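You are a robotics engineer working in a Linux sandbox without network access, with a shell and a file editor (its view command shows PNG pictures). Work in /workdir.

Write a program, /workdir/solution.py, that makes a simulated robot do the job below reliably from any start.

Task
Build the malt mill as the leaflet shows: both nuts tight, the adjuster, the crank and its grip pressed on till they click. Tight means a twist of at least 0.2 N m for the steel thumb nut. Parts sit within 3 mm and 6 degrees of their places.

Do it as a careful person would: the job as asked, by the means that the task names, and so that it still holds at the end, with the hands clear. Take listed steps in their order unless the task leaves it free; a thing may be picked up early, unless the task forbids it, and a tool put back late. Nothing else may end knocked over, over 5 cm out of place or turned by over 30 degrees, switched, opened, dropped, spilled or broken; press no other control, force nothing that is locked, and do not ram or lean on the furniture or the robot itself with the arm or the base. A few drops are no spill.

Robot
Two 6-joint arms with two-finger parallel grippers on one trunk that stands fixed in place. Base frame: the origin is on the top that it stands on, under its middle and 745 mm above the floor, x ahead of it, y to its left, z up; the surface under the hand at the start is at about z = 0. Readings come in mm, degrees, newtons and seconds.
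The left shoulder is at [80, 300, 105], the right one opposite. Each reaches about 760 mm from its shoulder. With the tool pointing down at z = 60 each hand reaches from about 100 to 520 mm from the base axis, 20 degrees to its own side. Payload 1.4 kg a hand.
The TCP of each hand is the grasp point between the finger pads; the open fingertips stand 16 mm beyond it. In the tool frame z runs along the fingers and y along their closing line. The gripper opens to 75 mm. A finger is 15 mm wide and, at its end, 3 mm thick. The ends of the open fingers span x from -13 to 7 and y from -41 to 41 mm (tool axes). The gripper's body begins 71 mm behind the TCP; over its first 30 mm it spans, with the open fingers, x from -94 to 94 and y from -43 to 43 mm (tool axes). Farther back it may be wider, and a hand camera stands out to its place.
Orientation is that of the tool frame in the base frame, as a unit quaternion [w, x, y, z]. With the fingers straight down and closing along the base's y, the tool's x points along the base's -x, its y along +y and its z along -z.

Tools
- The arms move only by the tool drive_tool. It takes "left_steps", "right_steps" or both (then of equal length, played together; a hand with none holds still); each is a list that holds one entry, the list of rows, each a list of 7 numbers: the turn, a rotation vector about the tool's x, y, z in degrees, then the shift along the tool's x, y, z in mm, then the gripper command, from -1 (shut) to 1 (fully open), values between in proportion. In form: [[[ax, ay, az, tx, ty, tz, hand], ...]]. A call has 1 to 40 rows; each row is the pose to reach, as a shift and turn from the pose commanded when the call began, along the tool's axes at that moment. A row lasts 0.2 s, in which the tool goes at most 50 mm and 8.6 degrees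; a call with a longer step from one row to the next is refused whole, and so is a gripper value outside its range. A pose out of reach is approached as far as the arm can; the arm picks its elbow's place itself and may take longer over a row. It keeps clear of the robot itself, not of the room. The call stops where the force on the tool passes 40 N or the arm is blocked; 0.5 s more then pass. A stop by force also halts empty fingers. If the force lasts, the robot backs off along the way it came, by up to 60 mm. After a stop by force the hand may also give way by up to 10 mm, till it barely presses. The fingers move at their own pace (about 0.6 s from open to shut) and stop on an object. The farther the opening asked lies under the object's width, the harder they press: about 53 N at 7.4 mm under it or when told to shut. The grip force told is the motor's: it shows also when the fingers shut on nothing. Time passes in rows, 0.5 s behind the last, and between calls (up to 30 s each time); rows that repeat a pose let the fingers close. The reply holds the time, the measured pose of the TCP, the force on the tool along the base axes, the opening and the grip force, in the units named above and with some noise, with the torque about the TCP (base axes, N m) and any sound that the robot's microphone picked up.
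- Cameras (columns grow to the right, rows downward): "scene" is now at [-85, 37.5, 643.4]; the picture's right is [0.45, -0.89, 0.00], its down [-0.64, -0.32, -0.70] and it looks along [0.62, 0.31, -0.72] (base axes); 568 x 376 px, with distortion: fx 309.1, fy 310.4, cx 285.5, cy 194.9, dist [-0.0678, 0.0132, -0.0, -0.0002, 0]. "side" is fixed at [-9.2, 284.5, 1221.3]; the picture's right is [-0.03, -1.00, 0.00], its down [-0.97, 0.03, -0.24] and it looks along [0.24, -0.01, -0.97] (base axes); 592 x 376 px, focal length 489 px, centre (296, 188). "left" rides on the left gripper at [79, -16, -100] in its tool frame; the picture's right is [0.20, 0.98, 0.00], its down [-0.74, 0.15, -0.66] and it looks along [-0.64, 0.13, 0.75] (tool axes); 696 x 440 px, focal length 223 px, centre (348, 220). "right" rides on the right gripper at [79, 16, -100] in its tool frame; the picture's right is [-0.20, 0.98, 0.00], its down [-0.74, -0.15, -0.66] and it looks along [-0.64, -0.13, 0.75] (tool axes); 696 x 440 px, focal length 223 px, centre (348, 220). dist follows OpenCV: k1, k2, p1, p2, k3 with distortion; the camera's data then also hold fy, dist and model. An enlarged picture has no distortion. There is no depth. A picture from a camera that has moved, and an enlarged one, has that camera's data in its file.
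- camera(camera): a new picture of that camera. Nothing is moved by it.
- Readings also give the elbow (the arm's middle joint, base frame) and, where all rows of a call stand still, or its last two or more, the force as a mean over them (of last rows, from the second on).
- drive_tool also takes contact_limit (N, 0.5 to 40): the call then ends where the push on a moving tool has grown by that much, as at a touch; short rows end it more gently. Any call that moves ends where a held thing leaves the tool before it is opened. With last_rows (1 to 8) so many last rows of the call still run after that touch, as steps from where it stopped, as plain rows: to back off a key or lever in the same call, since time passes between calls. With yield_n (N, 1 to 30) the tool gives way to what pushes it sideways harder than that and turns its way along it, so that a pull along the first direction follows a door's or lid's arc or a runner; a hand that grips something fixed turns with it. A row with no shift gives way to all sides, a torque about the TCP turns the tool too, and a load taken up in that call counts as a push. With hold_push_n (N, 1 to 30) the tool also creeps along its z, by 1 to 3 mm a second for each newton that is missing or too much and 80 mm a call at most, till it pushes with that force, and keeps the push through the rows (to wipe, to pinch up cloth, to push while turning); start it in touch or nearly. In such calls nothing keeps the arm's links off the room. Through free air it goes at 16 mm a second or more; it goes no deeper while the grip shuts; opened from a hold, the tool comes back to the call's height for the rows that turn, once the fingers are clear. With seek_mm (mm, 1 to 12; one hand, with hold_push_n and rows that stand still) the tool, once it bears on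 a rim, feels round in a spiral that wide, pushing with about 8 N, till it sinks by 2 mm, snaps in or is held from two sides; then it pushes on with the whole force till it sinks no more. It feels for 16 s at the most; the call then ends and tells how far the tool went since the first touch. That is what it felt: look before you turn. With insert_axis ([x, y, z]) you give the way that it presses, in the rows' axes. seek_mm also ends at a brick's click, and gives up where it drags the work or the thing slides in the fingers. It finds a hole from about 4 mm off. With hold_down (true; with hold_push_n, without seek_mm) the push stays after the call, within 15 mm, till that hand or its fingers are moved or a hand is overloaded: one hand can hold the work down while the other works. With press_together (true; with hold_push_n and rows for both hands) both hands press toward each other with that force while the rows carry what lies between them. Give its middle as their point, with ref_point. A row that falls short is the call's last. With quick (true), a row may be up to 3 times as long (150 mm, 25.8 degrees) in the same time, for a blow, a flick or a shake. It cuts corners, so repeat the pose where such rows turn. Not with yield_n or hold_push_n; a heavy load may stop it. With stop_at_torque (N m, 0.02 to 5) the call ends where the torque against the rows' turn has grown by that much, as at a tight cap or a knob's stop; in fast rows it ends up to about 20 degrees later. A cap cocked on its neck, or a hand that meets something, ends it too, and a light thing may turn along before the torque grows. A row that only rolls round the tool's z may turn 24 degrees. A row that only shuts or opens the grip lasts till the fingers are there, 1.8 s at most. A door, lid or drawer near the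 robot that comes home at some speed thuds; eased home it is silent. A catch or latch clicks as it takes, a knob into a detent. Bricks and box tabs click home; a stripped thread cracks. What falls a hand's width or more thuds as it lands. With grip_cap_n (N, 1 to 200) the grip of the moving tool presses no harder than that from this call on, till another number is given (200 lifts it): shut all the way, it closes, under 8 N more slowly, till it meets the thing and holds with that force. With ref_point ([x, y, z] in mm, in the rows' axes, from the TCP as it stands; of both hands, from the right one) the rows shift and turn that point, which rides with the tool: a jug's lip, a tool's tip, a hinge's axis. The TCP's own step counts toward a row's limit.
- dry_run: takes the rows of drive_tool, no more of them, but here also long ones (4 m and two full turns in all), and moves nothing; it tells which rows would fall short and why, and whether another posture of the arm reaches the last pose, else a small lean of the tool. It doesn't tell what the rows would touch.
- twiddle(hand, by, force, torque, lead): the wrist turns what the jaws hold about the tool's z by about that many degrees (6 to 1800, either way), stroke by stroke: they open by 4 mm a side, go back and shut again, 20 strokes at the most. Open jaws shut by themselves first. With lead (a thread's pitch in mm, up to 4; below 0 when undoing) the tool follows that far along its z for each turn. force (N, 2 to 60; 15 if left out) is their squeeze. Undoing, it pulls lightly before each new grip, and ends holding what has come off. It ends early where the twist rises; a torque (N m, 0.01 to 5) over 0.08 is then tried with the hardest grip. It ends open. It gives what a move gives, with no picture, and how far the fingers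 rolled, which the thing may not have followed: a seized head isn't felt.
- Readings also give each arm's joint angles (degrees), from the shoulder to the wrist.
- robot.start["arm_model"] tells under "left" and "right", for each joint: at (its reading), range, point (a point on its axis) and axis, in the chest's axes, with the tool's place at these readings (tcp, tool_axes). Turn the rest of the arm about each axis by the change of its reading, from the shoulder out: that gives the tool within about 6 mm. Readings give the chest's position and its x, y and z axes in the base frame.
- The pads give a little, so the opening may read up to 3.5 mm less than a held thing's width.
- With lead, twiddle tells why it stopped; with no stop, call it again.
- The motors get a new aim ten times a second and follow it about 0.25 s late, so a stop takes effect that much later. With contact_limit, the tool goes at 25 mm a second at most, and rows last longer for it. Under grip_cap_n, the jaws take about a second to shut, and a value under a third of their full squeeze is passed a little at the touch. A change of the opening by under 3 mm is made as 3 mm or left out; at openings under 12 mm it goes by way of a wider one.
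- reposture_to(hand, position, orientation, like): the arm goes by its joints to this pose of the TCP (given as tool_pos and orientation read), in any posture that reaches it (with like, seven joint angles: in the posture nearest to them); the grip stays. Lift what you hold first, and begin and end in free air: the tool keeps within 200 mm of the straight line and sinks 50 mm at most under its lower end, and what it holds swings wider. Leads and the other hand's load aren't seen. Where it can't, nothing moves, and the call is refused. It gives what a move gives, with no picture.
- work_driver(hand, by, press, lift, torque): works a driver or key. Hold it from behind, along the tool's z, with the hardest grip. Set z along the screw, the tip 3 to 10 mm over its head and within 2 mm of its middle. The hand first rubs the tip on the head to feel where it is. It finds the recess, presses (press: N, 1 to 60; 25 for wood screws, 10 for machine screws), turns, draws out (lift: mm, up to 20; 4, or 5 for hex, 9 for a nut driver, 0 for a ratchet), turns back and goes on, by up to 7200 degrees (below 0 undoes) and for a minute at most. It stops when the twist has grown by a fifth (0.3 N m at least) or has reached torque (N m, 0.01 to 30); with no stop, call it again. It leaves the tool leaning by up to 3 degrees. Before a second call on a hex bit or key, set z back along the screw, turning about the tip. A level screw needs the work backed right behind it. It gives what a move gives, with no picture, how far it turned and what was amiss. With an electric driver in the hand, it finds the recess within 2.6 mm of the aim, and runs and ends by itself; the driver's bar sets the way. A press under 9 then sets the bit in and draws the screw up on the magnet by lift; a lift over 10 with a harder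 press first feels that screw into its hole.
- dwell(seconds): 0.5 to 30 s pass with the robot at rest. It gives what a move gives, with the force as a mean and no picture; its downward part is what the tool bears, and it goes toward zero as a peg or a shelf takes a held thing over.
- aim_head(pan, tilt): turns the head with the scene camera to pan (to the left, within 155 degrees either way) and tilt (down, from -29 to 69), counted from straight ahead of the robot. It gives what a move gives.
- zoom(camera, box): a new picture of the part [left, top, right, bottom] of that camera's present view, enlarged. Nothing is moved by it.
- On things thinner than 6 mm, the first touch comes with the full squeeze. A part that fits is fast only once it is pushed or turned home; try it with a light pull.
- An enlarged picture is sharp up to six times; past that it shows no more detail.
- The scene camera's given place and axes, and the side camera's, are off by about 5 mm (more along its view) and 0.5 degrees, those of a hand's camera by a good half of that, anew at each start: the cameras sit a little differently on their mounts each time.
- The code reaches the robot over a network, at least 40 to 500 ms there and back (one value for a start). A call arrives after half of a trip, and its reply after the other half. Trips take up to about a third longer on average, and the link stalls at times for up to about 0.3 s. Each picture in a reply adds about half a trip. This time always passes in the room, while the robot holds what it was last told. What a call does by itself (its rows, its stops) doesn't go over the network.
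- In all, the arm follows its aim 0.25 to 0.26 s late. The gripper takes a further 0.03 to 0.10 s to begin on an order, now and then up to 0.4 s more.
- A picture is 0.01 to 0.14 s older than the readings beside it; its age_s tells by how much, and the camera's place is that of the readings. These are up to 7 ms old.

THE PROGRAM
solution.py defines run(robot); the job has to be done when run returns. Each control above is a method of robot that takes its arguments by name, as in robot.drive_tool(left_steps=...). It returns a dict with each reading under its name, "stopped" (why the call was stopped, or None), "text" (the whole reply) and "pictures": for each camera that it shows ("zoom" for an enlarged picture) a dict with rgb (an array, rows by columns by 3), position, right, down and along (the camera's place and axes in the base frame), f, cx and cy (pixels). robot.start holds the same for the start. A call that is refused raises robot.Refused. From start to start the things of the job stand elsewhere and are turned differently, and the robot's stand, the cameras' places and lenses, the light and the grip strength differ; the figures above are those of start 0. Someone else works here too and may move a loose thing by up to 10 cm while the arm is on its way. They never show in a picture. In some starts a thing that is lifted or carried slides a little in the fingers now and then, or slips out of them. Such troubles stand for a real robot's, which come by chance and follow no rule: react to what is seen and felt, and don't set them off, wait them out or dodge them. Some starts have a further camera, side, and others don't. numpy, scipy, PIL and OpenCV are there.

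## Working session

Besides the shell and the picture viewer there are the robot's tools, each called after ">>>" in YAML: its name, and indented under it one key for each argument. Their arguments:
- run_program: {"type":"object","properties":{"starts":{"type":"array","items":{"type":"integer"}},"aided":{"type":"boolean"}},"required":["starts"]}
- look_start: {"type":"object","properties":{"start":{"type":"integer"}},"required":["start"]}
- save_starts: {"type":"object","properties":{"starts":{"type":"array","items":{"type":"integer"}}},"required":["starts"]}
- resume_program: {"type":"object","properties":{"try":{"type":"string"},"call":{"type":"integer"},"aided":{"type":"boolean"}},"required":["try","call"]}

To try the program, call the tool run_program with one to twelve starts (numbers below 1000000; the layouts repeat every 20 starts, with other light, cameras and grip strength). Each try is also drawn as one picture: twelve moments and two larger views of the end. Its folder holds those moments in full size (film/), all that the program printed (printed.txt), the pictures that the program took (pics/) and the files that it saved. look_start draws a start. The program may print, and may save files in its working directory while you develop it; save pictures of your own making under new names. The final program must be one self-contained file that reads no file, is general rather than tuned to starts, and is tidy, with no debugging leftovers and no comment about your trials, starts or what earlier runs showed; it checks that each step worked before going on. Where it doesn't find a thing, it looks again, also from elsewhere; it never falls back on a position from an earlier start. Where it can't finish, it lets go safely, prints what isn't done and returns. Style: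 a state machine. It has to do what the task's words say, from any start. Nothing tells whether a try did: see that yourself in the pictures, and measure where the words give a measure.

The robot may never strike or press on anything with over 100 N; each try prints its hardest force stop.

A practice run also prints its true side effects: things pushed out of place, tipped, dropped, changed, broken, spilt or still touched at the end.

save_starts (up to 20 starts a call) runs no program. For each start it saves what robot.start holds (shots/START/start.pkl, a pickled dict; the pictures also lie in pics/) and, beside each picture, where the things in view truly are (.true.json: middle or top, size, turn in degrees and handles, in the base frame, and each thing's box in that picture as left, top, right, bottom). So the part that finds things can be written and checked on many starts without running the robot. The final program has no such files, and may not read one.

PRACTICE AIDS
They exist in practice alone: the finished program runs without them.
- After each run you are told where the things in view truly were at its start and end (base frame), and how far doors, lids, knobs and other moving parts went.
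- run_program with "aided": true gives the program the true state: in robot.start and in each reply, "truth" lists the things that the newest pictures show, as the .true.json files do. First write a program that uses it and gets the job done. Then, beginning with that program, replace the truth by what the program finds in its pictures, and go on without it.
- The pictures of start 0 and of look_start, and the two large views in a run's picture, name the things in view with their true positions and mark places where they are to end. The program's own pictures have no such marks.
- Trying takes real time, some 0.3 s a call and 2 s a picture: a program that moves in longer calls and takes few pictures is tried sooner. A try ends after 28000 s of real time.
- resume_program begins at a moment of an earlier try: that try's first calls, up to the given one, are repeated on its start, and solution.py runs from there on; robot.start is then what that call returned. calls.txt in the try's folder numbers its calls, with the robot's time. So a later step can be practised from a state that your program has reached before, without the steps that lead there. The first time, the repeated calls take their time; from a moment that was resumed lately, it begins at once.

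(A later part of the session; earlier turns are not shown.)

```bash
cd /workdir; cat src/m_builder.py
```

```text
# ---------------------------------------------------------------- the job

WORKPLACES = (340, 310, 30), (340, 160, 30), (340, 460, 30), (220, 310, 30)
UNKNOWN_HEIGHT = 170.0  # no loose part stands higher
PATIENCE = 8  # how often one step may go wrong


class State(Enum):
    CALIBRATE = auto()
    SURVEY = auto()
    INSPECT = auto()
    GRASP = auto()
    PUT_DOWN = auto()
    INSERT = auto()
    SEAT = auto()
    CHECK = auto()
    SCREW = auto()
    PRESS = auto()
    RECOVER = auto()
    REGAIN = auto()
    PARK = auto()
    DONE = auto()


@dataclass
class Progress:
    """How far the present step has got."""
    part: Thing = None
    plan: Plan = None
    placed: bool = False
    fast: bool = False
    efforts: int = 0
    failures: int = 0
    surveys: int = 0
    lost_at: np.ndarray = None


class Builder:
    """The state machine: each state is a method that does its work and returns the next state."""

    def __init__(self, robot):
        self.room = Room()
        self.arm = Arm(robot, self.room)
        self.hand = Hand(self.arm)
        self.state, self.done, self.now = State.CALIBRATE, 0, Progress()
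        self.mill = self.bench = None

    @property
    def step(self):
        return LEAFLET[self.done]

    @property
    def loose(self):
        return [thing for thing in self.room.things if thing.kind in PARTS and thing not in self.mill.parts]

    @property
    def missing(self):
        """The kinds of the parts that are still needed and whose places are not known."""
        needed, known = Counter(step.kind for step in LEAFLET[self.done:]), Counter(part.kind for part in self.loose)
        return list((needed - known).elements())

    def arrange(self, loose):
        """Sets up the room with these loose parts in it."""
        fixed = [self.mill.base, self.bench] + surroundings(self.bench.frame, loose) + TRUNK
        self.room.things = fixed + self.mill.parts + loose

    def advance(self):
        try:
            self.state = getattr(self, self.state.name.lower())()
        except Exception as trouble:
            log("TROUBLE", self.done, self.state.name, repr(trouble), "" if isinstance(trouble, Trouble) else traceback.format_exc())
            self.now.failures += 1
            self.state = State.RECOVER if self.now.failures <= PATIENCE else State.PARK
            print(f"step {self.done + 1}: {trouble}")

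    def calibrate(self):
        """Finds the mill's base and learns from pictures of it where the hand truly is."""
        arm, room, hand = self.arm, self.room, self.hand
        room.things = [block((100, -250, 0), (700, 950, UNKNOWN_HEIGHT)), block((580, -450, 0), (780, 1050, 600))] + TRUNK
        arm.reset()
        if not self.now.failures:
            arm.glide(np.linspace(arm.target, arm.target + [0, -13, -7, -2, 0, 0], 10), np.full(10, 20.0), jaws=SHUT)
        for place in np.array(WORKPLACES, float):
            view = hand.look_from(patch(place, 200), (380, 430), (0, 12))
            base = spot_base(view, place)
            if base is not None:
                break
        else:
            raise Trouble("the base is not to be seen")
        sightings = [(view.stance, inverse(view.camera) @ base)]
        room.calibration, base = calibrate(sightings)
        arm.target = arm.joints
        outline = np.r_[np.stack(grid((-112, 0, 112), (-68, 68), [-20]), 1), np.stack(grid((-75, 75), (-15, 15), [128]), 1)]
        postures, chosen = viewpoints(room, apply(base, outline), (240, 330), (0, 45), SHUT)[0], [arm.target]
        postures = postures[postures[:, 1] > -36]
        for _ in range(11):
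            chosen.append(postures[np.min([length((postures - c) * [1, 1, 1, 1, 1, 0.6]) for c in chosen], 0).argmax()])
        del chosen[0]
        while chosen:
            arm.travel(chosen.pop(effort(np.array(chosen), arm.target).argmin()))
            view = hand.look(apply(base, outline))
            fit = sight_base(view, base, 36 if len(sightings) < 5 else 9)
            if fit.support > 0.45:
                sightings.append((view.stance, inverse(view.camera) @ fit.frame))
                room.calibration, base = calibrate(sightings)
                arm.target = arm.joints
        log("cal", np.array([sighting_miss(s, room.calibration, base) for s in sightings]), room.calibration.errors[0])
        sightings = [sighting for sighting in sightings if sighting_miss(sighting, room.calibration, base) < 5]
        if len(sightings) < 9:
            raise Trouble("the base was not seen well enough")
        room.calibration, base = calibrate(sightings)
        arm.target = arm.joints
        self.mill, self.bench = Mill(Thing(BASE, base)), Thing(BENCH, base @ BENCH_FROM_BASE)
        self.arrange([])
        return State.SURVEY

    def survey(self):
        """Looks for the missing parts, around the place where one was lost or else everywhere."""
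        room, bench, now, near, spent = self.room, self.bench, self.now, self.now.lost_at, []
        if near is None:
            places = np.array([apply(bench.frame, (x, y, 20)) for row, y in enumerate(np.linspace(-370, 420, 6))
                               for x in (-195, -35, 120)[::(-1) ** row]])
            places += room.random.normal(0, [20, 20, 0]) * bool(now.surveys)
            area, floors = bench.frame[:3, 3] + [[-330, -490, 0], [250, 530, 0]], (0, MAT_TOP, 26)
        else:
            places = apply(spins(72), [70, 0, 0]) + [*near[:2], 20]
            area, floors = near + [[-190], [190]], (0, MAT_TOP, 28, 42, 144)
        self.arm.set_jaws(SHUT)
        views = [self.hand.look_from(patch(place, 125), (290, 350), (0, 10), above=UNKNOWN_HEIGHT + 20) for place in places]
        if near is None:
            bench.frame = refine(BENCH.shape, bench.frame, views, [0.01, 0.01, 0.5, 3, 3, 0.01], (4, 2.5, 1.5, 1, 0.6)).frame
            now.surveys += 1
            self.arrange(self.loose if self.missing and now.surveys % 4 else [])
        now.part = now.lost_at = None
        LOG.get("views", lambda *a: 0)(views)
        for patience in (3, 8, 24):
            if self.missing:
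                finds = find_parts(self.missing, Sweep(views, *area, room.things, floors), spent, patience)
                self.arrange(self.loose + [find.thing for find in finds])
                log("found", [(find.thing.kind.name, round(find.score, 2), find.thing.middle().round().tolist()) for find in finds].__repr__())
                doubtful = [find.thing for find in finds if find.score < 0.95 or not find.thing.kind.is_small]
                spent += [part for part in doubtful if not self.confirm(part, UNKNOWN_HEIGHT)]
        log("missing", [kind.name for kind in self.missing].__repr__())
        urgent = self.step.kind in self.missing or self.missing and not self.done
        if urgent and (near is not None or now.surveys % 3):
            return State.SURVEY
        if all(part.kind is not self.step.kind for part in self.loose):
            raise Trouble(f"no {self.step.kind.name} is to be found")
        return State.INSPECT

    def confirm(self, part, above=0.0):
        """Corrects a part and those near it by a close look, or forgets it; says if it is there."""
        find, wide = self.hand.study(part, above)
        kind = find.thing.kind
        there = find.score > (0.6 if kind.is_small else 0.55)
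        if there:
            part.frame = find.thing.frame
            rivals = [other for other in self.loose if other.kind is kind and kind is not part.kind]
            for rival in rivals:
                rival.kind = part.kind
            if rivals or kind in self.missing:
                part.kind = kind
        for other in self.loose:
            views = [wide.among(self.room.things, other)]
            if other is not part and other.is_near(part, 45) and views[0].shows(other.skin()).mean() > 0.8:
                find = home_in(other, views, self.room.without(other))
                log("near", other.kind.name, find.score, offset_from(find.thing.frame, other.frame))
                other.frame = find.thing.frame if find.score > 0.6 else other.frame
        self.arrange([other for other in self.loose if there or other is not part])
        return there

    def inspect(self):
        """Picks a part for the present step and takes a close look at it."""
        now, parts = self.now, [part for part in self.loose if part.kind is self.step.kind]
        if now.part not in self.loose:
            if not parts:
                return State.SURVEY
            now.part = max(parts, key=lambda part: part.frame[2, 2])
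        kind = now.part.kind
        if not self.confirm(now.part):
            now.lost_at = now.part.middle()
            raise Trouble(f"the {kind.name} is gone from its place")
        if now.part.kind is not kind:
            now.part = None
            raise Trouble(f"this is not the {kind.name}")
        return State.GRASP

    def grasp(self):
        """Takes the part for the mill, or for the mat if it must be grasped anew or only lies in the way."""
        now, part, room = self.now, self.now.part, self.room
        rise = self.rise_of(part)
        if self.step.kind is CRANK:
            self.mill.set_swing(0.0)
        goals = goals_of(self.step, self.mill.seat(self.step)) if part.kind is self.step.kind else []
        plans = (plan_move(room, self.bench, part, spot, rise) for spot in goals or [anywhere(room, self.bench, part)])
        now.plan = next(filter(None, plans), None)
        if not now.plan:
            others = [other for other in self.loose if other.is_near(part, 40) or other.kind is part.kind]
            now.part = room.random.choice([other for other in others if other is not part] or [part])
            raise Trouble(f"no way to grasp the {part.kind.name}")
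        log("PLAN", self.done, part.kind.name, now.plan.cost, now.plan.grasp.width, now.plan.opening, describe(now.plan.source @ now.plan.grasp.frame), describe(now.plan.target @ now.plan.grasp.frame), now.plan.spot in goals, now.plan.spot.leans)
        self.hand.take(part, now.plan)
        return State.INSERT if now.plan.spot in goals else State.PUT_DOWN

    def height_on_seat(self, part):
        """How far a part lies above the seat of the present step; None if it is not on its way onto that."""
        offset = apply(inverse(self.mill.seat(self.step)), part.middle()) - part.kind.middle
        engaged = part.kind is self.step.kind and length(offset[:2]) < 6 and -7 < offset[2] < self.step.entry + 1
        return offset[2] if engaged else None

    def rise_of(self, part):
        """How far a part has to be lifted to come free, which is farther where it is caught over its seat."""
        height = self.height_on_seat(part)
        return LIFT if height is None else max(self.step.entry + 5 - height, LIFT)

    def put_down(self):
        part = self.hand.put_down(self.now.plan)
        self.now.part, self.now.efforts = part if part.kind is self.step.kind else None, self.now.efforts + 1
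        self.hand.back_off()
        if self.now.efforts > 6:
            raise Trouble(f"the {part.kind.name} does not get into a grasp that fits")
        return State.INSPECT

    def insert(self):
        now, step, clicks = self.now, self.step, self.arm.clicks
        now.plan = self.hand.bring(now.plan, step.entry + 4 - step.drop)
        self.hand.insert(self.mill, step, now.plan)
        now.placed, now.efforts, now.fast = True, 0, step.clicks and self.arm.clicks > clicks
        return State.SEAT

    def seat(self):
        """Presses the held part home and lets go of it."""
        now, step, hand, clicks = self.now, self.step, self.hand, self.arm.clicks
        if not now.fast:
            hand.press(step.push, self.room.held.frame[:3, 3], step.slack)
            now.fast = step.clicks and self.arm.clicks > clicks
        if not now.fast and (hand.carried().frame - self.mill.seat(step))[2, 3] < -9:
            now.placed = False
            raise Trouble(f"the {step.kind.name} meets no seat")
        if step.kind is GRIP:
            hand.straighten(self.mill)
        now.part = hand.release(now.plan.opening)
        hand.back_off()
        return State.CHECK

    def check(self):
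        """Looks whether the part sits in its place, and goes on to the next step only if it does."""
        now, step, mill, found, swing = self.now, self.step, self.mill, None, self.mill.swing
        if step.kind not in (CRANK, GRIP) or self.hand.sight_crank(mill):
            if now.placed:
                now.part.frame = mill.swung(now.part.frame, mill.swing - swing)
            found = self.hand.gauge(mill, step, 0.15 if step.kind is CRANK else 0.22 if now.fast else 0.3)
        seat = mill.seat(step)
        self.arrange([part for part in self.loose if part is not now.part] + [found] * bool(found))
        now.part, now.placed = found, bool(found)
        if not found:
            now.lost_at = seat[:3, 3]
            return State.SURVEY
        height, askew = (found.frame - seat)[2, 3], abs(mill.swing) * (step.kind is GRIP)
        if step.kind is GRIP and height < step.slack:
            found.frame = seat @ shift(height * UP)
        unfastened = (step.clicks or step.kind is NUT) and not now.fast
        amiss = height > (2 if now.fast else 1) * SEATED
        if unfastened and step.kind is NUT or now.efforts < 2 and (unfastened or amiss) or now.efforts < 4 and askew > STRAIGHT:
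            now.efforts += 1
            return State.SCREW if step.kind is NUT else State.PRESS
        if height > (1 if unfastened else 2) * SEATED:
            now.placed, now.efforts = now.fast, 0
            raise Trouble(f"the {step.kind.name} does not go down")
        if askew > 1.5 * STRAIGHT:
            now.efforts = 0
            raise Trouble("the crank does not stay in line")
        found.frame = seat
        mill.parts.append(found)
        log("DONE", self.done, step.kind.name, height, self.arm.reply["time_s"])
        self.done, self.now, self.room.dislike = self.done + 1, Progress(), np.zeros((3, 3))
        return State.INSPECT if self.done < len(LEAFLET) else State.PARK

    def screw(self):
        self.hand.screw(self.mill, self.step, self.now.part)
        self.now.fast = True
        self.hand.back_off()
        return State.CHECK

    def press(self):
        """Presses once more on a part that is not home: with the fingertips, or, as the grip sways, holding it."""
        now, step, clicks = self.now, self.step, self.arm.clicks
        if step.kind is GRIP:
            now.plan = plan_hold(self.room, now.part, step.push)
            self.hand.clasp(now.part, now.plan)
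            return State.SEAT
        self.hand.poke(now.part, CLICK_PUSH if step.clicks else 15, (now.part.frame - self.mill.seat(step))[2, 3])
        now.fast |= step.clicks and self.arm.clicks > clicks
        return State.CHECK

    def recover(self):
        """Frees the hand after something went wrong: a held part is left on its seat or put on the mat."""
        now, arm, room, hand = self.now, self.arm, self.room, self.hand
        if not self.mill:
            return State.CALIBRATE
        arm.load, room.dislike = hand.weight(), room.random.normal(0, 2, (3, 3))
        arm.target, arm.bias = arm.joints, np.zeros(6)
        if arm.reply["stopped"]:
            with suppress(Trouble):
                arm.reset()
        if room.held:
            part = hand.carried()
            height = self.height_on_seat(part)
            on_seat = now.placed or height is not None and height < self.step.entry
            if not hand.is_holding():
                room.held, now.part, now.placed, now.lost_at = None, part, on_seat, None if on_seat else part.middle()
                room.things += [part] * int(on_seat)
            elif on_seat:
                now.part, now.placed = hand.release(hand.grasp.width + 5), True
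            else:
                hand.back_off()
                now.part = hand.put_down(hand.plan_for([anywhere(room, self.bench, part)] + anyhow(room, self.bench, part)))
        elif arm.jaws == SHUT and arm.width > 3:
            arm.set_jaws(min(arm.width + 7, OPEN), Load())
        arm.play([arm.target], Load())
        hand.back_off()
        return State.REGAIN

    def regain(self):
        """Makes sure of the mill's place and takes up the step again."""
        now, mill, hand = self.now, self.mill, self.hand
        mill.search(hand.look_from(patch(mill.base.frame[:3, 3], 200), (360, 420), (10, 35), above=UNKNOWN_HEIGHT))
        if self.step.kind is GRIP and not now.placed and not hand.sight_crank(mill):
            raise Trouble("the crank is not to be seen on its shaft")
        mill.locate([hand.look_from(mill.whole().surround(10), (230, 300), (25, 50))])
        if now.placed or self.step.kind in self.missing and now.failures % 4 == 0:
            return State.CHECK
        return State.SURVEY if now.lost_at is not None or now.failures % 3 == 0 else State.INSPECT

    def park(self):
        """Lets go of what is still held, takes the hand well clear and says what is not done."""
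        arm, room, hand = self.arm, self.room, self.hand
        with suppress(Exception):
            arm.reset()
            if room.held:
                arm.slide(shift(hand.carried().dropped(room.things).middle() - hand.carried().middle()) @ arm.tool, 5)
        with suppress(Exception):
            if room.held or arm.jaws == SHUT and arm.width > 3:
                room.held = None
                arm.set_jaws(min(arm.width + 8, OPEN), Load())
            if self.mill:
                hand.back_off()
                hand.look_from(self.mill.whole().surround(40), (330, 400), (10, 45), above=250)
        undone = [step.kind.name for step in LEAFLET[self.done:]]
        print("Not done: " + ", ".join(undone) if undone else "The mill is built.")
        return State.DONE


def run(robot):
    builder = Builder(robot)
    while builder.state is not State.DONE:
        builder.advance()
```

```bash
cd /workdir; cat src/k_plan.py src/g_room.py
```

```text
# ---------------------------------------------------------------- choosing grasps

FINGER_FACE = np.array([[1, 0, 6.5], [0, 1, 16], [-0.85, 0.53, 13.9], [0, -1, 14]])  # a x + b z <= c
LIFT = 25.0
PAD_POINTS = np.array([[0, 0, 13], [-0.5, 0, 10], [-1.5, 0, 6], [-3, 0, 0]])


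@dataclass
class Grasp:
    frame: np.ndarray  # the tool in the part's frame
    width: float
    flaw: float


@cache
def grasps_of(kind):
    """The grasps that hold a part, each with a figure for how poorly."""
    grasps = []
    for band in kind.bands:
        heights = np.linspace(band.low + 2, band.high - 2, int(np.sqrt(band.high - band.low)) + 2)
        height, tilt, point, side = grid(heights, np.arange(-180, 180, 10), range(len(PAD_POINTS)),
                                         [0] if kind.is_round else [0, 180])
        frames = turn(2, side) @ shift(np.outer(height, UP)) @ turn(1, 180 + tilt) @ shift(-PAD_POINTS[point])
        along = np.arange(band.low + 0.25, band.high, 0.5)
        touch = np.all(apply(inverse(frames), np.outer(along, UP))[..., ::2] @ FINGER_FACE[:, :2].T < FINGER_FACE[:, 2], -1)
        chord = touch.sum(1) / 2 + 0.1
        lever = length(apply(band.frame, np.outer(touch @ along / (2 * chord), UP)) - kind.centre)
        wrench = kind.weight * lever / chord / 3
        flaws = 25 / chord + wrench + 0.15 * np.maximum(PAD_POINTS[point, 2] - 6, 0)
        frames, finger = band.frame @ frames, FINGER_BALLS + [0, band.width / 2 + 0.5, 0, 0]
        balls = np.concatenate([finger, finger * [1, -1, 1, 1], HAND_BALLS + [0, 0, 0, 3], [[*CAMERA_MOUNT[:3, 3], 32]]])
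        free = np.all(kind.shape.distance(apply(frames, balls[:, :3])) > balls[:, 3], 1)
        grasps += [Grasp(frames[i], band.width, flaws[i]) for i in np.flatnonzero(free & (chord > 4.5) & (wrench < 7))]
    return grasps


@dataclass(eq=False)
class Spot:
    """Where a part is taken or left: poses that are all as good, its way up from there, and how hard it is pressed.

    So that the wrist reaches that high, the part may lean about an axis: a little on the spot, more higher up.
    """
    frames: np.ndarray
    rise: float
    push: float = 0.0
    leans: tuple = (0, 0)
    axis: np.ndarray = field(default_factory=UP.copy)

    def lift(self, height):
        """The move that takes the part this far up its way."""
        origin, lean = self.frames[0, :3, 3], np.interp(height, (20, 31), self.leans)
        return from_twist(np.r_[lean * self.axis, origin + height * UP]) @ shift(-origin)


def alike(thing, step=12):
    """The poses in which a part is the same as in its own."""
    kind, frames = thing.kind, thing.frame[None]
    if kind.reversible:
        frames = np.concatenate([frames, frames @ shift(kind.centre) @ turn(0, 180) @ shift(np.negative(kind.centre))])
    turns = spins(step if kind.is_round else 180 if kind is PLATE else 360)
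    return (frames[:, None] @ turns).reshape(-1, 4, 4)


def backing_way(tools):
    """The way in which open fingers leave a part: between upwards and backwards, but not sideways."""
    across = tools[..., :3, 1]
    return unit(unit(UP - across * across[..., 2:]) - tools[..., :3, 2])


def strain(calibration, tools, push=0.0):
    """The posture for each pose of the tool, and how awkward it is; infinite where the joints do not get there."""
    joints = calibration.solve(tools)
    room = joint_room(joints - calibration.errors[0])
    if push:
        room[room > 0] = np.minimum(room[room > 0], joint_room(calibration.command(joints[room > 0], Load(push * UP))))
    return joints, np.where(room > 2, 12 / np.maximum(room, 2), np.inf)


def hardships(room, spot, grasps, others, slack):
    """For each grasp, how hard it is at its best on the spot, and the part's pose for that."""
    upright = spot.frames[None] @ np.array([grasp.frame for grasp in grasps])[:, None]
    tools = spot.lift(0) @ upright
    stages = [tools, shift(25 * backing_way(tools)) @ tools]
    stages += [spot.lift(height) @ upright for height in np.linspace(spot.rise, 20, max(round(spot.rise / 18), 1))]
    postures, costs = zip(*[strain(room.calibration, stage, spot.push * (stage is tools)) for stage in stages])
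    costs, widths = np.max(costs, 0), np.array([grasp.width for grasp in grasps])
    costs[apply(tools, HAND_BALLS[::4, :3])[..., 2].min(-1) < 12] = np.inf
    worst = np.zeros(costs.shape)
    for joints in postures:
        for width in set(widths):
            rows, columns = np.nonzero(np.isfinite(costs + worst) & (widths == width)[:, None])
            for first in range(0, len(rows), 500):
                some = rows[first:first + 500], columns[first:first + 500]
                gaps = room.gaps(joints[some], width + 2 * slack, things=others).min(1)
                worst[some] = np.maximum(worst[some], np.where(gaps > 0.8, 10 / (np.abs(gaps) + 1), np.inf))
    if spot.push > 15:  # a hard push wants the fingers on the part's axis, and the camera looking down at its seat
        costs += 0.3 * length(np.array([grasp.frame[:2, 3] for grasp in grasps]))[:, None]
        costs += 20 * np.maximum(tools[..., 2, :3] @ DEEP + 0.1, 0)
    costs += worst + np.maximum(np.sum(tools[..., :3, :3] * room.dislike, (-1, -2)), 0)
    return costs.min(1), spot.frames[costs.argmin(1)]


@dataclass
class Plan:
    """How a part is moved: the grasp, how wide the fingers open, its poses before and after, and its way up."""
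    cost: float
    grasp: Grasp
    opening: float
    source: np.ndarray
    target: np.ndarray
    spot: Spot
    rise: float = LIFT


def free_place(room, bench, part):
    """The place on the mat with most room around it, well within the arm's reach."""
    x, y = grid(np.arange(-100, 81, 20), np.arange(-300, 301, 20))
    places = apply(bench.frame, np.c_[x, y, np.full(len(x), MAT_TOP)])
    spaces = [thing.distance(places + 5 * UP) for thing in room.things if thing not in (part, bench)]
    spaces += [length(places - apply(bench.frame, fixture)) - 30 for fixture in (*STANDS, CRANK_REST, (100, 0, MAT_TOP))]
    worth = np.minimum(np.min(spaces, 0), 130) - 0.3 * np.abs(length((places - ARM_FOOT)[:, :2]) - 330)
    return places[worth.argmax()]


def stages_of(room, bench, part):
    """The spots on the mat where a part may be put down."""
    place, kind = free_place(room, bench, part), part.kind
    return [Spot(alike(Thing(kind, shift(place + UP) @ turn(2, yaw) @ kind.resting(turns)), 90), LIFT)
            for turns in kind.stages for yaw in range(0, 360, 30)]


def anywhere(room, bench, part):
    """All spots on the mat as one."""
    return Spot(np.concatenate([spot.frames for spot in stages_of(room, bench, part)]), LIFT)


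def anyhow(room, bench, part):
    """Spots over the mat for a part that keeps its present lean, from touching it to a little above."""
    low = shift([*-part.middle()[:2], -part.skin()[:, 2].min()]) @ part.frame
    return [Spot(shift(free_place(room, bench, part) + height * UP) @ spins(15) @ low, LIFT) for height in (1, 12, 24)]


def plan_move(room, bench, part, goal, rise=LIFT):
    """The first move on a part's easiest way to its goal, which may lead over the mat to grasp it anew, or None."""
    kind, others = part.kind, room.without(part)
    grasps, plans = grasps_of(kind), []
    flaws = np.array([grasp.flaw for grasp in grasps])
    spots = [Spot(alike(part), rise), goal] + stages_of(room, bench, part)
    for slack in (5, 2.5):
        table = []
        for count in (2, len(spots)):
            table += [hardships(room, spot, grasps, others, slack) for spot in spots[len(table):count]]
            costs = np.array([cost for cost, _ in table])
            moves = costs[:, None] + costs[None] + flaws + 10 / slack
            totals, before = dijkstra(moves.min(-1) + 5 + 2 * kind.weight, indices=1, return_predecessors=True)
            if np.isfinite(totals[0]):
                best, after = moves[0, before[0]].argmin(), before[0]
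                plans.append(Plan(totals[0], grasps[best], grasps[best].width + 2 * slack, table[0][1][best],
                                  table[after][1][best], spots[after], rise))
                if totals[0] - 2 * kind.weight < (25 if count == 2 else 55):
                    return plans[-1]
    return min(plans, key=lambda plan: plan.cost, default=None)


def plan_hold(room, part, push):
    """How a part is best held where it is, to press on it."""
    spot, grasps = Spot(alike(part), 5, push), grasps_of(part.kind)
    costs, frames = hardships(room, spot, grasps, room.without(part), 5)
    best = np.argmin(costs + [grasp.flaw for grasp in grasps])
    if not np.isfinite(costs[best]):
        raise Trouble(f"no way to hold the {part.kind.name}")
    return Plan(costs[best], grasps[best], grasps[best].width + 10, frames[best], frames[best], spot)


def goals_of(step, frame):
    """The spots where the hand may leave the part of a step, whose seat is at the frame; the best first."""
    seat = Thing(step.kind, frame @ shift(step.drop * UP))
    across = unit(np.cross(seat.middle() - ARM_FOOT, UP))
    return [Spot(alike(seat), step.entry - step.drop + 5, step.push, leans, across) for leans in step.leans]


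STROKE_OPENING, FINGERTIP = 33.0, np.array([0, 0, 16.0])


def plan_strokes(room, nut, seat):
    """The grasp with which a nut can be turned farthest on its way to its seat, and the first and last angle of that."""
    others, options = room.without(nut), []
    turns = turn(2, np.arange(0, -360, -5))
    for grasp in grasps_of(NUT):
        if grasp.frame[2, 2] < -0.5 and grasp.flaw < 4:
            free = np.ones(len(turns), bool)
            for height in (0, 8):
                joints, costs = strain(room.calibration, seat @ shift(height * UP) @ turns @ grasp.frame)
                free &= costs < 3
                if free.any():
                    free[free] = room.gaps(joints[free], STROKE_OPENING, things=others).min(1) > 3
            reaches = [np.argmin(np.roll(free, -first)) for first in range(len(free))]
            first, reach = -5.0 * np.argmax(reaches), 5.0 * (max(reaches) - 1)
            options.append((reach - 15 * grasp.flaw + room.random.normal(0, 3), grasp, first, first - reach))
    _, grasp, first, last = max(options, key=lambda option: option[0])
    if first - last < 30:
        raise Trouble("no room to turn the nut")
    return grasp, first, last


def plan_poke(room, points):
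    """The pose of the tool in which the shut fingertips press best from above on one of the points."""
    point, yaw, tilt = grid(range(len(points)), np.arange(0, 360, 10), np.arange(-60, 61, 5))
    tools = shift(points[point]) @ turn(2, yaw) @ turn(1, 180 + tilt) @ shift(-FINGERTIP)
    joints, costs = strain(room.calibration, shift(15 * UP) @ tools)
    costs += strain(room.calibration, tools, CLICK_PUSH)[1] + 0.05 * np.abs(tilt)
    usable = np.flatnonzero(np.isfinite(costs))
    gaps = room.gaps(joints[usable], SHUT).min(1)
    if not np.any(gaps > 1):
        raise Trouble("no way to press on the part")
    return tools[usable[np.argmin(costs[usable] + 30 / np.maximum(gaps, 0.1))]]


# ---------------------------------------------------------------- keeping clear of things

def finger_balls():
    """Balls (x, y, z, radius) that fill a finger whose inner face is y = 0."""
    balls = []
    for z in (14.5, 10, 5, -1, -8, -16, -25, -35, -47, -60):
        radius = np.interp(-z, [-14.5, 0, 20, 35, 50], [1.5, 2.8, 5, 8, 13])
        back = np.interp(-z, [-16, 0, 20, 35, 60], [-6, -18, -32, -55, -95]) + radius
        count = int((7.5 - radius - back) / max(4.5, 1.5 * radius)) + 2
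        balls += [(x, radius, z, radius) for x in np.linspace(back, 7.5 - radius, count)]
    return np.array(balls)


FINGER_BALLS = finger_balls()
HAND_BALLS = np.array(
    [(x, y, -81, 13) for x in np.linspace(-86, -2, 6) for y in np.linspace(-34, 34, 5)]
    + [(-44, 0, -105, 35), (-44, 0, -130, 35), (-86, 0, -103, 24), (-44, 0, -166, 46), (87, -17, -110, 22)]
    + [(*point, 12) for point in np.linspace((-5, -2, -127), (70, -15, -109), 6)])
WRIST_BALLS = np.array([(50, 0, -74, 36), (73, 0, -74, 38), (45, 0, -30, 36)])
FOREARM_BALLS = np.array([(245, 0, 60, 50), (195, 0, 60, 40), (145, 0, 60, 40), (95, 0, 60, 40), (0, 0, 0, 55)])
FAR = 40.0


def balls_around(shape):
    """Balls (x, y, z, radius) that roughly fill a shape."""
    balls = []
    for solid in shape.solids:
        radius = max(solid.half[0] if solid.is_round else solid.half.min(), 4)
        spans = np.maximum(solid.half - radius / 2, 0) * [not solid.is_round, not solid.is_round, 1]
        offsets = np.stack(grid(*[np.linspace(-span, span, int(2 * span / max(radius, 12)) + 1 + (span > 4))
                                  if span > 4 else [0] for span in spans]), 1)
        balls += [(*point, 1.15 * radius) for point in solid.centre + offsets]
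    return np.array(balls)


def box_distance(points, centre, half):
    return length(np.maximum(np.abs(points - centre) - half, 0))


class Room:
    """The things that the arm and what it holds must keep clear of."""

    def __init__(self):
        self.calibration, self.things, self.held = Calibration(), [], None
        self.random = np.random.default_rng(0)
        self.dislike = np.zeros((3, 3))  # weighs the tool's axes at random, so that a failed plan is not made again

    def without(self, part):
        return [thing for thing in self.things if thing is not part]

    def balls(self, joints, opening, held):
        """The centres of the balls around the hand, its load and the forearm in each posture, and their radii."""
        shoulder, elbow, knuckle, _, tool = [self.calibration.foot @ frame for frame in link_frames(joints)]
        finger = FINGER_BALLS + [0, opening / 2, 0, 0]
        hand = [finger, finger * [1, -1, 1, 1], HAND_BALLS]
        if held:
            load = balls_around(held.kind.shape)
            hand.append(np.c_[apply(held.frame, load[:, :3]), load[:, 3]])
        hand = np.concatenate(hand)
        links = (tool, hand), (knuckle, WRIST_BALLS), (elbow, FOREARM_BALLS)
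        centres = np.concatenate([apply(frame, balls[:, :3]) for frame, balls in links], 1)
        return centres, np.concatenate([balls[:, 3] for _, balls in links]), shoulder

    def own_gap(self, joints, opening, held):
        """The least gap between the hand and the arm's foot, shoulder and upper link, for each posture."""
        centres, radii, shoulder = self.balls(joints, opening, held)
        centres, radii = centres[:, :-len(FOREARM_BALLS)], radii[:-len(FOREARM_BALLS)]
        radii[:2 * len(FINGER_BALLS)] += 5
        fixed, local = apply(inverse(self.calibration.foot), centres), apply(inverse(shoulder), centres)
        gaps = (box_distance(fixed, ARM_FOOT * [1, 1, 0], (22, 88, 47)) - 13,
                length(apply(turn(2, joints[:, 0]), fixed - ARM_FOOT) - [14, 0, -2]) - 50,
                box_distance(local, (4.5, 0, UPPER_ARM), (0, 10, UPPER_ARM - 20)) - 27)
        return (np.min(gaps, 0) - radii).min(1)

    def gaps(self, joints, opening, held=None, things=None):
        """The least gap to the table, to the arm itself and to each thing, for each posture.

        The robot keeps clear of itself by its readings, so the gap counts both as it is and as it is read.
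        """
        centres, radii, _ = self.balls(joints, opening, held)
        gaps, folded = [(centres[..., 2] - radii).min(1), np.full(len(joints), FAR)], joints[:, 2] > 100
        if folded.any():
            read = self.calibration.command(joints[folded], Load())
            gaps[1][folded] = np.minimum(self.own_gap(joints[folded], opening, held) + 4, self.own_gap(read, opening, None))
        lowest, highest = (centres - radii[:, None]).min(1) - FAR, (centres + radii[:, None]).max(1) + FAR
        for thing in self.things if things is None else things:
            corners, gap = thing.corners(), np.full(len(joints), FAR)
            near = np.all((lowest < corners.max(0)) & (highest > corners.min(0)), 1)
            if near.any():
                gap[near] = (thing.kind.shape.distance(apply(inverse(thing.frame), centres[near])) - radii).min(1)
            gaps.append(gap)
        return np.minimum(np.stack(gaps, 1), FAR)

    def clearance(self, joints, opening):
        return self.gaps(joints, opening, self.held).min(1)

    def way_out(self, tool, opening):
        """The postures along the best straight way from a tight pose of the tool into free space."""
        ways = [UP] + list(unit(apply(spins(45), [1, 0, 1]))) + list(unit(apply(spins(45), [1, 0, 0.2])))
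        if not self.held:
            ways = [backing_way(tool), -tool[:3, 2]] + [unit(way - tool[:3, 1] * (way @ tool[:3, 1])) for way in ways]
        options, steps = [], np.arange(0, 121, 4.0)
        for rank, way in enumerate(ways):
            path = self.calibration.solve(shift(np.outer(steps, way)) @ tool)
            path = path[:max(np.argmin(np.r_[joint_room(path - self.calibration.errors[0]), -1] > 0), 1)]
            gaps = self.gaps(path, opening, self.held)
            closer = np.cumsum(np.maximum(np.minimum(gaps[0], 3) - gaps, 0).sum(1))
            costs = 5 * closer + 2 * np.maximum(14 - gaps.min(1), 0) + 0.1 * np.abs(steps[:len(path)] - 32) + min(rank, 2)
            options.append((costs.min(), path[:costs.argmin() + 1]))
        path = min(options, key=lambda option: option[0])[1]
        return np.concatenate([path[:1], path])

    def route(self, start, goal, opening):
        """A fine chain of postures from start to goal, and the clearance along it."""
        nodes, legs = np.array([start, goal]), {}
        ends = self.clearance(nodes, opening)

        def tightest(a, b):
            if (a, b) not in legs:
                path = np.linspace(nodes[a], nodes[b], int(spans[a, b] / 9) + 2)
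                gaps = self.clearance(path, opening)
                excused = (ends - 1 + 0.15 * length(landmarks(path)[:, None] - marks[None, :2]).max(-1)).min(1)
                legs[a, b] = path, gaps, gaps[gaps < excused].min(initial=FAR)
            return legs[a, b][2]

        for attempt, margin in enumerate((10, 10, 9, 7, 6, 5, 4, 4)):
            marks = landmarks(nodes)
            spans = length(marks[:, None] - marks[None]).max(-1) + 25
            for _ in range(100):
                costs = spans * (1 + spans / 300 * (attempt > 1))
                for (a, b), (_, _, gap) in legs.items():
                    costs[a, b] = np.inf if gap < margin else spans[a, b]
                before = dijkstra(costs, indices=0, return_predecessors=True)[1]
                if before[1] < 0:
                    break
                chain = [1]
                while chain[0]:
                    chain.insert(0, before[chain[0]])
                pairs = list(zip(chain, chain[1:]))
                if all(tightest(a, b) >= margin for a, b in pairs):
                    return [np.concatenate([legs[pair][index] for pair in pairs]) for index in (0, 1)]
            nodes = np.concatenate([nodes, self.waypoints(start, goal, opening, 1 + attempt / 2)] + [
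                self.climb(end, opening) for end, gap in zip(nodes, ends) if attempt % 2 and gap < 25])
        raise Trouble("no free way for the arm")

    def waypoints(self, start, goal, opening, width):
        """Free postures above and around the straight way."""
        share = np.clip(self.random.uniform(-0.6, 1.6, (60, 1)), 0, 1)
        raised = self.random.uniform(0, 1, (60, 1)) * [0, -22, -14, 8, 0, 0] * width ** 0.5
        joints = start + share * (goal - start) + raised + self.random.normal(0, 1, (60, 6)) * [3, 3, 4, 8, 6, 8] * width
        joints = np.clip(joints, WORK_MIN + 5, WORK_MAX - 5)
        return joints[self.clearance(joints, opening) > 15][:16]

    def climb(self, joints, opening):
        """Postures that lead from a tight one up into free space."""
        chain = [joints]
        for _ in range(15):
            steps = self.random.normal([0, -0.7, -0.5, 0.3, 0, 0], [0.5, 1, 1, 1.5, 1.5, 1.5], (40, 6))
            tries = np.clip(chain[-1] + steps, WORK_MIN + 4, WORK_MAX - 4)
            worth = np.minimum(self.clearance(tries, opening), 25) + 0.3 * forward(tries)[:, 2, 3]
            chain.append(tries[worth.argmax()])
        return chain[3::3]


def landmarks(joints):
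    """Points that tell how far the hand moves between postures."""
    return apply(forward(joints), [[0, 0, 40], [87, -17, -110], [-95, 0, -80], [-44, 0, -200]])
```

```bash
cd /workdir; cat src/f_parts.py; cat src/i_eye.py; cat dev/u1.py; grep -n "COLUMN\|UPPER_LINK" src/*
```

```text
# ---------------------------------------------------------------- the things of the job

MAT_TOP, MILL_FLOOR = 12.0, 29.6
ROLLER_X, ROD_X, ROD_TOP, CRANK_ARM = 16.5, 60.0, 123.2, 100.0
PLATE_SEAT, CRANK_SEAT, CRANK_PIN = np.array([[0, 0, 93], [ROLLER_X, 0, 118], [CRANK_ARM, 0, 32]])


@dataclass
class Band:
    """A stretch where the fingers can hold a part. It runs along z of its frame, and they close along y."""
    width: float
    low: float
    high: float
    frame: np.ndarray = field(default_factory=lambda: np.eye(4))


@dataclass(eq=False)
class Kind:
    """A sort of thing. A part's frame lies under its middle as it sits in the mill, with z up."""
    name: str
    shape: Shape
    colour: tuple = ()
    bands: tuple = ()
    lies: tuple = ((0, 0),)  # the turns about x and y in which it can come to rest
    weight: float = 0.1
    centre: tuple = (0, 0, 8)
    is_round: bool = True
    reversible: bool = False
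    stages: tuple = ((0, 0), (0, 90))  # the turns in which it may be put down on the way
    tip: tuple = ()  # the z from which on it has another colour, and that colour
    crown: tuple = (8.5, 0, 16)  # where a fingertip can press on it

    @cached_property
    def middle(self):
        return self.shape.corners.mean(0)

    @property
    def is_small(self):
        return self.shape.size < 45

    def resting(self, turns):
        """The pose in which it rests with these turns, with its middle over the origin."""
        frame = turn(1, turns[1]) @ turn(0, turns[0])
        points = apply(frame, self.shape.edges(np.zeros(3), 2)[0])
        return shift([*-(points.min(0) + points.max(0))[:2] / 2, -points[:, 2].min()]) @ frame


@dataclass(eq=False)
class Thing:
    kind: Kind
    frame: np.ndarray

    @property
    def is_block(self):
        return self.kind.name == "block"

    def corners(self):
        return apply(self.frame, self.kind.shape.corners)

    def middle(self):
        return self.corners().mean(0)

    def surround(self, margin):
        """Points around the thing, a margin away, and within it."""
        out = self.kind.shape.corners - self.kind.middle
        return apply(self.frame, self.kind.middle + np.r_[out + margin * np.sign(out), out / 2])

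    def skin(self):
        return apply(self.frame, self.kind.shape.skin)

    def overlaps(self, other):
        """Whether it takes the room of a part, or lies deeper in a fixture than a poorly seen height explains."""
        if not self.is_near(other, 0):
            return False
        depth = -min(np.quantile(a.distance(b.skin()), 0.1) for a, b in ((self, other), (other, self)))
        return depth > 4.5 or other.kind in PARTS and (depth > 1.5 or length(self.middle() - other.middle()) < 12)

    def resembles(self, other):
        return (self.kind is other.kind and length(self.middle() - other.middle()) < 8
                and angle_between(self.frame[:3, 2], other.frame[:3, 2]) < 25)

    def is_near(self, other, reach):
        mine, others = self.corners(), other.corners()
        return np.all(mine.min(0) < others.max(0) + reach) and np.all(others.min(0) < mine.max(0) + reach)

    def gap(self, others):
        """How far the thing is from touching the table or any of the others; negative inside them."""
        skin = self.skin()
        return min([skin[:, 2].min()] + [other.distance(skin).min() for other in others
                                         if not other.is_block and self.is_near(other, 20)])

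    def dropped(self, others):
        """The thing lowered or raised to the nearest rest; the others may lie under it, on it or against its side."""
        rests = []
        for supports in (others, [other for other in others if other.kind not in PARTS], []):
            thing = replace(self, frame=shift(14 * UP) @ self.frame)
            for _ in range(4):
                thing.frame = shift(-np.clip(thing.gap(supports), -4, 40) * UP) @ thing.frame
            rests += [thing] if not rests or thing.gap(others) > -4 else []
        return min(rests, key=lambda rest: abs(rest.frame - self.frame)[2, 3])

    def distance(self, points):
        return self.kind.shape.distance(apply(inverse(self.frame), points))


def roller(name, top, tip):
    shape = Shape().lathe([(4, 0), (5, 1), (5, 16), (15, 16), (16, 17), (16, 91), (15, 92), (5, 92),
                           (5, top - 1), (4, top)])
    shape.flutes = list(apply(spins(40), [[16, 0, 20], [16, 0, 88]]))
    return Kind(name, shape, (122, 122, 114), (Band(32, 17, 91), Band(10, 92, top - 1)), ((0, 0), (0, 90)),
                weight=5.0, centre=(0, 0, 57), stages=((0, 90),), tip=(top - 10, tip), crown=(0, 0, top))


def base_shape():
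    shape = Shape().box((0, 0, -20), (199.6, 109.8, 14))
    shape.box((0, 0, -6.5), (155.7, 53.7, 13), [(side * ROLLER_X, 0, 8.2) for side in (-1, 1)])
    for side in (-1, 1):
        shape.lathe([(3.95, 0), (3.95, ROD_TOP - 1), (2.9, ROD_TOP)], (side * ROD_X, 0))
    return shape


def crank_shape():
    end = CRANK_ARM + 10.6
    shape = Shape().lathe([(10.4, 0), (10.4, 24)], bore=[(5.5, 0), (5.5, 18)])
    shape.box((end / 2, 0, 28), (end, 21.6, 8), axes=(0,)).lathe([(10.8, 24), (10.8, 32)], arc=(90, 270))
    shape.lines += [np.array([(end, -8, z), (end, 8, z)]) for z in (24, 32)]
    return shape.lathe([(3.4, 32), (3.4, 66.6), (2.6, 67.6)], (CRANK_ARM, 0))


def plate_shape():
    holes = [(side * x, 0, radius) for side in (-1, 1) for x, radius in ((ROLLER_X, 8.2), (ROD_X, 4.6))]
    return Shape().box((0, 0, 5), (155.7, 53.7, 9.7), holes)


def turned(profile, bore):
    return Shape().lathe(profile, bore=bore)


ANY_WAY = (0, 0), (0, 90), (0, 180)
BASE = Kind("base", base_shape(), is_round=False)
BUSH = Kind("bush", turned([(7.4, 0), (8, 0.6), (8, 9), (11, 9), (11, 15.65), (10.65, 16)], [(5.2, 0), (5.2, 15), (6.2, 16)]),
            (126, 100, 59), (Band(22, 9, 16), Band(16, 1, 9)), ((0, 0), (0, 72), (0, 180)),
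            stages=((0, 0), (0, 90), (0, 105)), crown=(10, 0, 16))
LONG_ROLLER, SHORT_ROLLER = roller("long roller", 145, (75, 120, 82)), roller("short roller", 133, (175, 155, 60))
ROLLERS = LONG_ROLLER, SHORT_ROLLER
RING = Kind("ring", turned([(11.5, 0), (11.5, 8.5)], [(5.4, 0), (5.4, 8.5)]), (182, 182, 173), (Band(23, 0, 8.5),),
            ((0, 0), (0, 40), (0, 90)), centre=(0, 0, 4.25), reversible=True, crown=(8.5, 0, 8.5))
TUBE = Kind("tube", turned([(9.9, 0), (9.9, 93)], [(5.2, 0), (5.2, 93)]), (37, 40, 37), (Band(20, 0, 93),),
            ((0, 0), (0, 90)), weight=0.3, centre=(0, 0, 46.5), reversible=True, crown=(7.5, 0, 93))
PLATE = Kind("end plate", plate_shape(), (188, 69, 59), (Band(54, -24, 24, shift([0, 0, 5]) @ turn(1, 90)),),
             weight=2.0, centre=(0, 0, 5), is_round=False, stages=((0, 0),), crown=(40, 0, 10))
NUT = Kind("nut", turned([(8, 0), (8, 5), (11.8, 5), (11.8, 15.6), (11.5, 16)], [(4.25, 0), (4.25, 16)]), (73, 80, 76),
           (Band(23.6, 5, 16),), ANY_WAY, weight=0.4)
ADJUSTER = Kind("adjuster", turned([(11.5, 0), (11.5, 14.8), (10.3, 16)], [(5.2, 0), (5.2, 12)]), (165, 140, 47),
                (Band(23, 0, 14.8),), ANY_WAY, crown=(0, 0, 16))
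CRANK = Kind("crank", crank_shape(), (53, 82, 60),
             (Band(22, 0, 32), Band(21.2, 0, 23, turn(2, 90)), Band(6.8, 33, 67, shift([CRANK_ARM, 0, 0]) @ turn(2, 90)),
              Band(8, 12, 90, shift([0, 0, 28]) @ turn(1, 90) @ turn(2, 90))),
             ((0, 0), (90, 0), (-90, 0), (0, 15), (180, -20)), weight=0.7, centre=(42, 0, 26), is_round=False,
             stages=((0, 15), (-90, 0)), tip=(36, (120, 126, 122)), crown=(0, 0, 32))
GRIP = Kind("grip", turned([(10.5, 0), (11.5, 1), (11.5, 36.4), (11.5, 55.6), (8.5, 60)], [(4.3, 0), (4.3, 36)]),
            (138, 109, 72), (Band(23, 1, 55.6),), ANY_WAY, weight=0.2, centre=(0, 0, 31))
PARTS = BUSH, LONG_ROLLER, SHORT_ROLLER, RING, TUBE, PLATE, NUT, ADJUSTER, CRANK, GRIP

STANDS, CRANK_REST = np.array([[100, 280.4, MAT_TOP], [100, 190.3, MAT_TOP]]), np.array([10, -283.5, MAT_TOP])


def bench_shape():
    """The mat, with the two roller stands, the crank's rest and the battens for the end plate."""
    shape = Shape().box((0, 0, MAT_TOP / 2), (320, 740, MAT_TOP)).box(CRANK_REST + 12 * UP, (44, 16, 24))
    for stand, side in zip(STANDS, (-1, 1)):
        shape.box(stand + 9 * UP, (34, 34, 18), [(*stand[:2], 5.5)]).box((100, 40 * side, MAT_TOP + 5), (66, 8, 10))
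    return shape


BENCH = Kind("bench", bench_shape(), is_round=False)
BENCH_FROM_BASE = turn(2, -90) @ shift([45, 0, -MAT_TOP - MILL_FLOOR])


def block(low, high, frame=np.eye(4)):
    """A box-shaped space to keep out of."""
    return Thing(Kind("block", Shape().box(np.add(low, high) / 2, np.subtract(high, low))), frame)


def surroundings(bench, parts=()):
    """The clutter beside the mat, the wall, and the leaning leaflets, set back where parts have pushed them."""
    things = [block((330, -800, 0), (400, 800, 900), bench),
              block((-500, -800, 0), (200, -465, 45), bench), block((-500, 525, 0), (200, 800, 70), bench)]
    for y in np.arange(-733, 590, 221):
        half = block((0, y, 0), (40, y + 221, 420), bench @ shift([184, 0, 0]) @ turn(1, 30))
        pushed = -min([0] + [half.distance(part.skin()).min() for part in parts])
        things.append(replace(half, frame=shift(1.2 * pushed * bench[:3, 0]) @ half.frame))
    return things


TRUNK = [block((-95, -60, 0), (50, 60, 800)), block((-100, -430, 0), (600, -235, 500))]


CLICK_PUSH, SEATED, STRAIGHT = 32.0, 1.4, 0.9
TIGHT, AMPLY_TIGHT = 0.23, 0.29  # N m


@dataclass(eq=False)
class Step:
    """A part's seat in the frame of the base, and how far above the seat the part begins to fit."""
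    kind: Kind
    seat: tuple
    entry: float
    push: float = 8.0  # how hard it is pressed while it is held
    drop: float = 0.0  # how far above its seat it may be let go
    leans: tuple = ((0, 0),)  # how far it may lean on its seat and at the top of its way, the best first
    catches: tuple = ()  # further heights at which it may catch
    slack: float = 4.0  # how far above its seat it may stop before it is pressed or screwed
    loose_host: Kind = None  # the part that it goes onto, while that can still sway
    clicks: bool = False


LEAFLET = (
    Step(BUSH, (ROLLER_X, 0, -9), 9, drop=3),
    Step(BUSH, (-ROLLER_X, 0, -9), 9, drop=3),
    Step(LONG_ROLLER, (ROLLER_X, 0, -9), 16),
    Step(SHORT_ROLLER, (-ROLLER_X, 0, -9), 16),
    Step(RING, (ROLLER_X, 0, 83), 53, drop=3, loose_host=LONG_ROLLER),
    Step(RING, (-ROLLER_X, 0, 83), 41, drop=3, loose_host=SHORT_ROLLER),
    Step(TUBE, (ROD_X, 0, 0), ROD_TOP),
    Step(TUBE, (-ROD_X, 0, 0), ROD_TOP),
    Step(PLATE, PLATE_SEAT, 43, leans=((2, 10), (4.5, 13), (6.3, 16)), catches=(31,)),
    Step(BUSH, (ROLLER_X, 0, 94), 42, drop=3, catches=(9,), loose_host=LONG_ROLLER),
    Step(BUSH, (-ROLLER_X, 0, 94), 30, drop=3, catches=(9,), loose_host=SHORT_ROLLER),
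    Step(NUT, (ROD_X, 0, 103), 20.2, push=3, drop=7, slack=12),
    Step(NUT, (-ROD_X, 0, 103), 20.2, push=3, drop=7, slack=12),
    Step(ADJUSTER, (-ROLLER_X, 0, 112), 12, push=CLICK_PUSH, slack=7, clicks=True),
    Step(CRANK, CRANK_SEAT, 18, push=3, slack=7, clicks=True),
    Step(GRIP, CRANK_SEAT + CRANK_PIN, 36, push=CLICK_PUSH, slack=7, loose_host=CRANK, clicks=True))


# ---------------------------------------------------------------- taking pictures

def take_view(arm, points):
    """An enlarged picture of the hand's camera that takes in the points, taken when the arm has come to rest."""
    calibration = arm.room.calibration
    local = apply(inverse(arm.tool @ calibration.mount), points)
    pixels = np.clip(local[:, :2] / np.maximum(local[:, 2:], 20) * FOCAL + PICTURE / 2, 0, PICTURE)
    half = PICTURE / 2 * np.clip((np.ptp(pixels, axis=0) / PICTURE).max(), 1 / 6, 1)
    middle = np.clip((pixels.min(0) + pixels.max(0)) / 2, half, PICTURE - half)
    box = np.round(np.r_[middle - half, middle + half]).astype(int).tolist()
    for attempt in range(3):
        if attempt:
            arm.move("dwell", seconds=0.5)
        picture = arm.call("zoom", camera="left", box=box)["pictures"]["zoom"]
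        axes = Rotation.from_matrix(np.c_[picture["right"], picture["down"], picture["along"]]).as_matrix()
        tool = pose(axes @ CAMERA_MOUNT[:3, :3].T, arm.reply["left_tool_pos"])
        open("still.txt", "a").write("%.2f " % length(offset_from(tool, read_tool(arm.reply))))  # dev
        if length(offset_from(tool, read_tool(arm.reply))) < 0.3:
            break
    arm.reading = backward(tool)
    return View(picture, arm.stance, arm.width).place(calibration)


def share_in_view(calibration, tools, points, opening):
    """The share of the points that the camera has in its picture, past the gripper, in each pose of the tool."""
    in_tool = apply(inverse(tools), points)
    local = apply(inverse(calibration.mount), in_tool)
    inside = np.all(np.abs(local[..., :2]) * FOCAL < local[..., 2:] * (PICTURE / 2 - 6), -1)
    hidden = gripper_hides(in_tool.reshape(-1, 3), calibration.mount[:3, 3], opening).reshape(inside.shape)
    return (inside & ~hidden).mean(1)


def viewpoints(room, points, distances, tilts, opening, above=0.0):
    """Free postures above a height in which the camera sees the points, and the way from them to the camera in each."""
    def draw(low, high):
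        return room.random.uniform(low, high, 8000)

    sight = (shift(points.mean(0)) @ turn(2, draw(0, 360)) @ turn(1, draw(*tilts))
             @ shift(np.outer(draw(*distances), UP)) @ turn(0, 180) @ turn(2, draw(0, 360)))
    tools = sight @ turn(0, draw(-32, 15)) @ turn(1, draw(-42, 42)) @ inverse(room.calibration.mount)
    joints = room.calibration.solve(tools)
    usable = np.flatnonzero(joint_room(joints) > 7)
    if len(usable):
        seen = share_in_view(room.calibration, tools[usable], points, opening)
        usable = usable[seen >= min(np.quantile(seen, 0.7), 0.95)][:300]
        centres, radii, _ = room.balls(joints[usable], opening, room.held)
        usable = usable[(room.clearance(joints[usable], opening) > 15) & ((centres[..., 2] - radii).min(1) > above)]
    return joints[usable], -sight[usable, :3, 2]


def patch(middle, reach):
    """Points that cover a level disc around the middle."""
    return middle + np.concatenate([apply(spins(30), [reach, 0, 0]), apply(spins(60), [reach / 2, 0, 0])])


def effort(joints, start):
    """How far the hand has to go from the start to each posture."""
    return length(landmarks(joints) - landmarks(start)).max(-1) + 0.5 * np.abs(joints - start).max(-1)


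def around(point, reach):
    """The corners of a cube around the point."""
    return point + reach * np.stack(grid(*[(-1, 1)] * 3), 1)
from lib import *
def doubt(kind,g):
    v=View(dict(rgb=np.zeros((440,696,3),'u1'),f=FOCAL,cx=348,cy=220),None,g.width);v.tool=g.frame;v.camera=g.frame@CAMERA_MOUNT
    pts,_,n=v.outline(kind.shape,np.eye(4),2.5)
    pad=apply(g.frame,PAD_POINTS[1]);S=pixel_slopes(v,pts,n,pad)*v.mm_per_pixel(pad)/.3/np.sqrt(max(len(pts)/12,1))
    C=np.linalg.inv(S.T@S+np.linalg.inv(spread_along(g.frame,[2,5,2,3,1,3])))
    J=np.c_[np.radians(np.cross(np.eye(3),-pad)).T,np.eye(3)][:2]
    return np.sqrt(np.trace(J@C@J.T)),len(pts)
for k in (SHORT_ROLLER,LONG_ROLLER,BUSH,RING,TUBE,GRIP,NUT):
    t=time.time();G=grasps_of(k);D={}
    for g in G:
        tilt=round(angle_between(-g.frame[:3,2],UP)*np.sign(g.frame[2,0]+1e-6))
        if abs(tilt)<=80 and tilt%20==0: D.setdefault((g.width,int(g.frame[2,3]//25*25)),{}).setdefault(tilt,[]).append(doubt(k,g)[0])
    print(k.name,len(G),'%.1f s'%(time.time()-t))
    for key in sorted(D): print('  ',key,' '.join('%d:%.1f-%.1f'%(a,min(v),max(v)) for a,v in sorted(D[key].items())))
```

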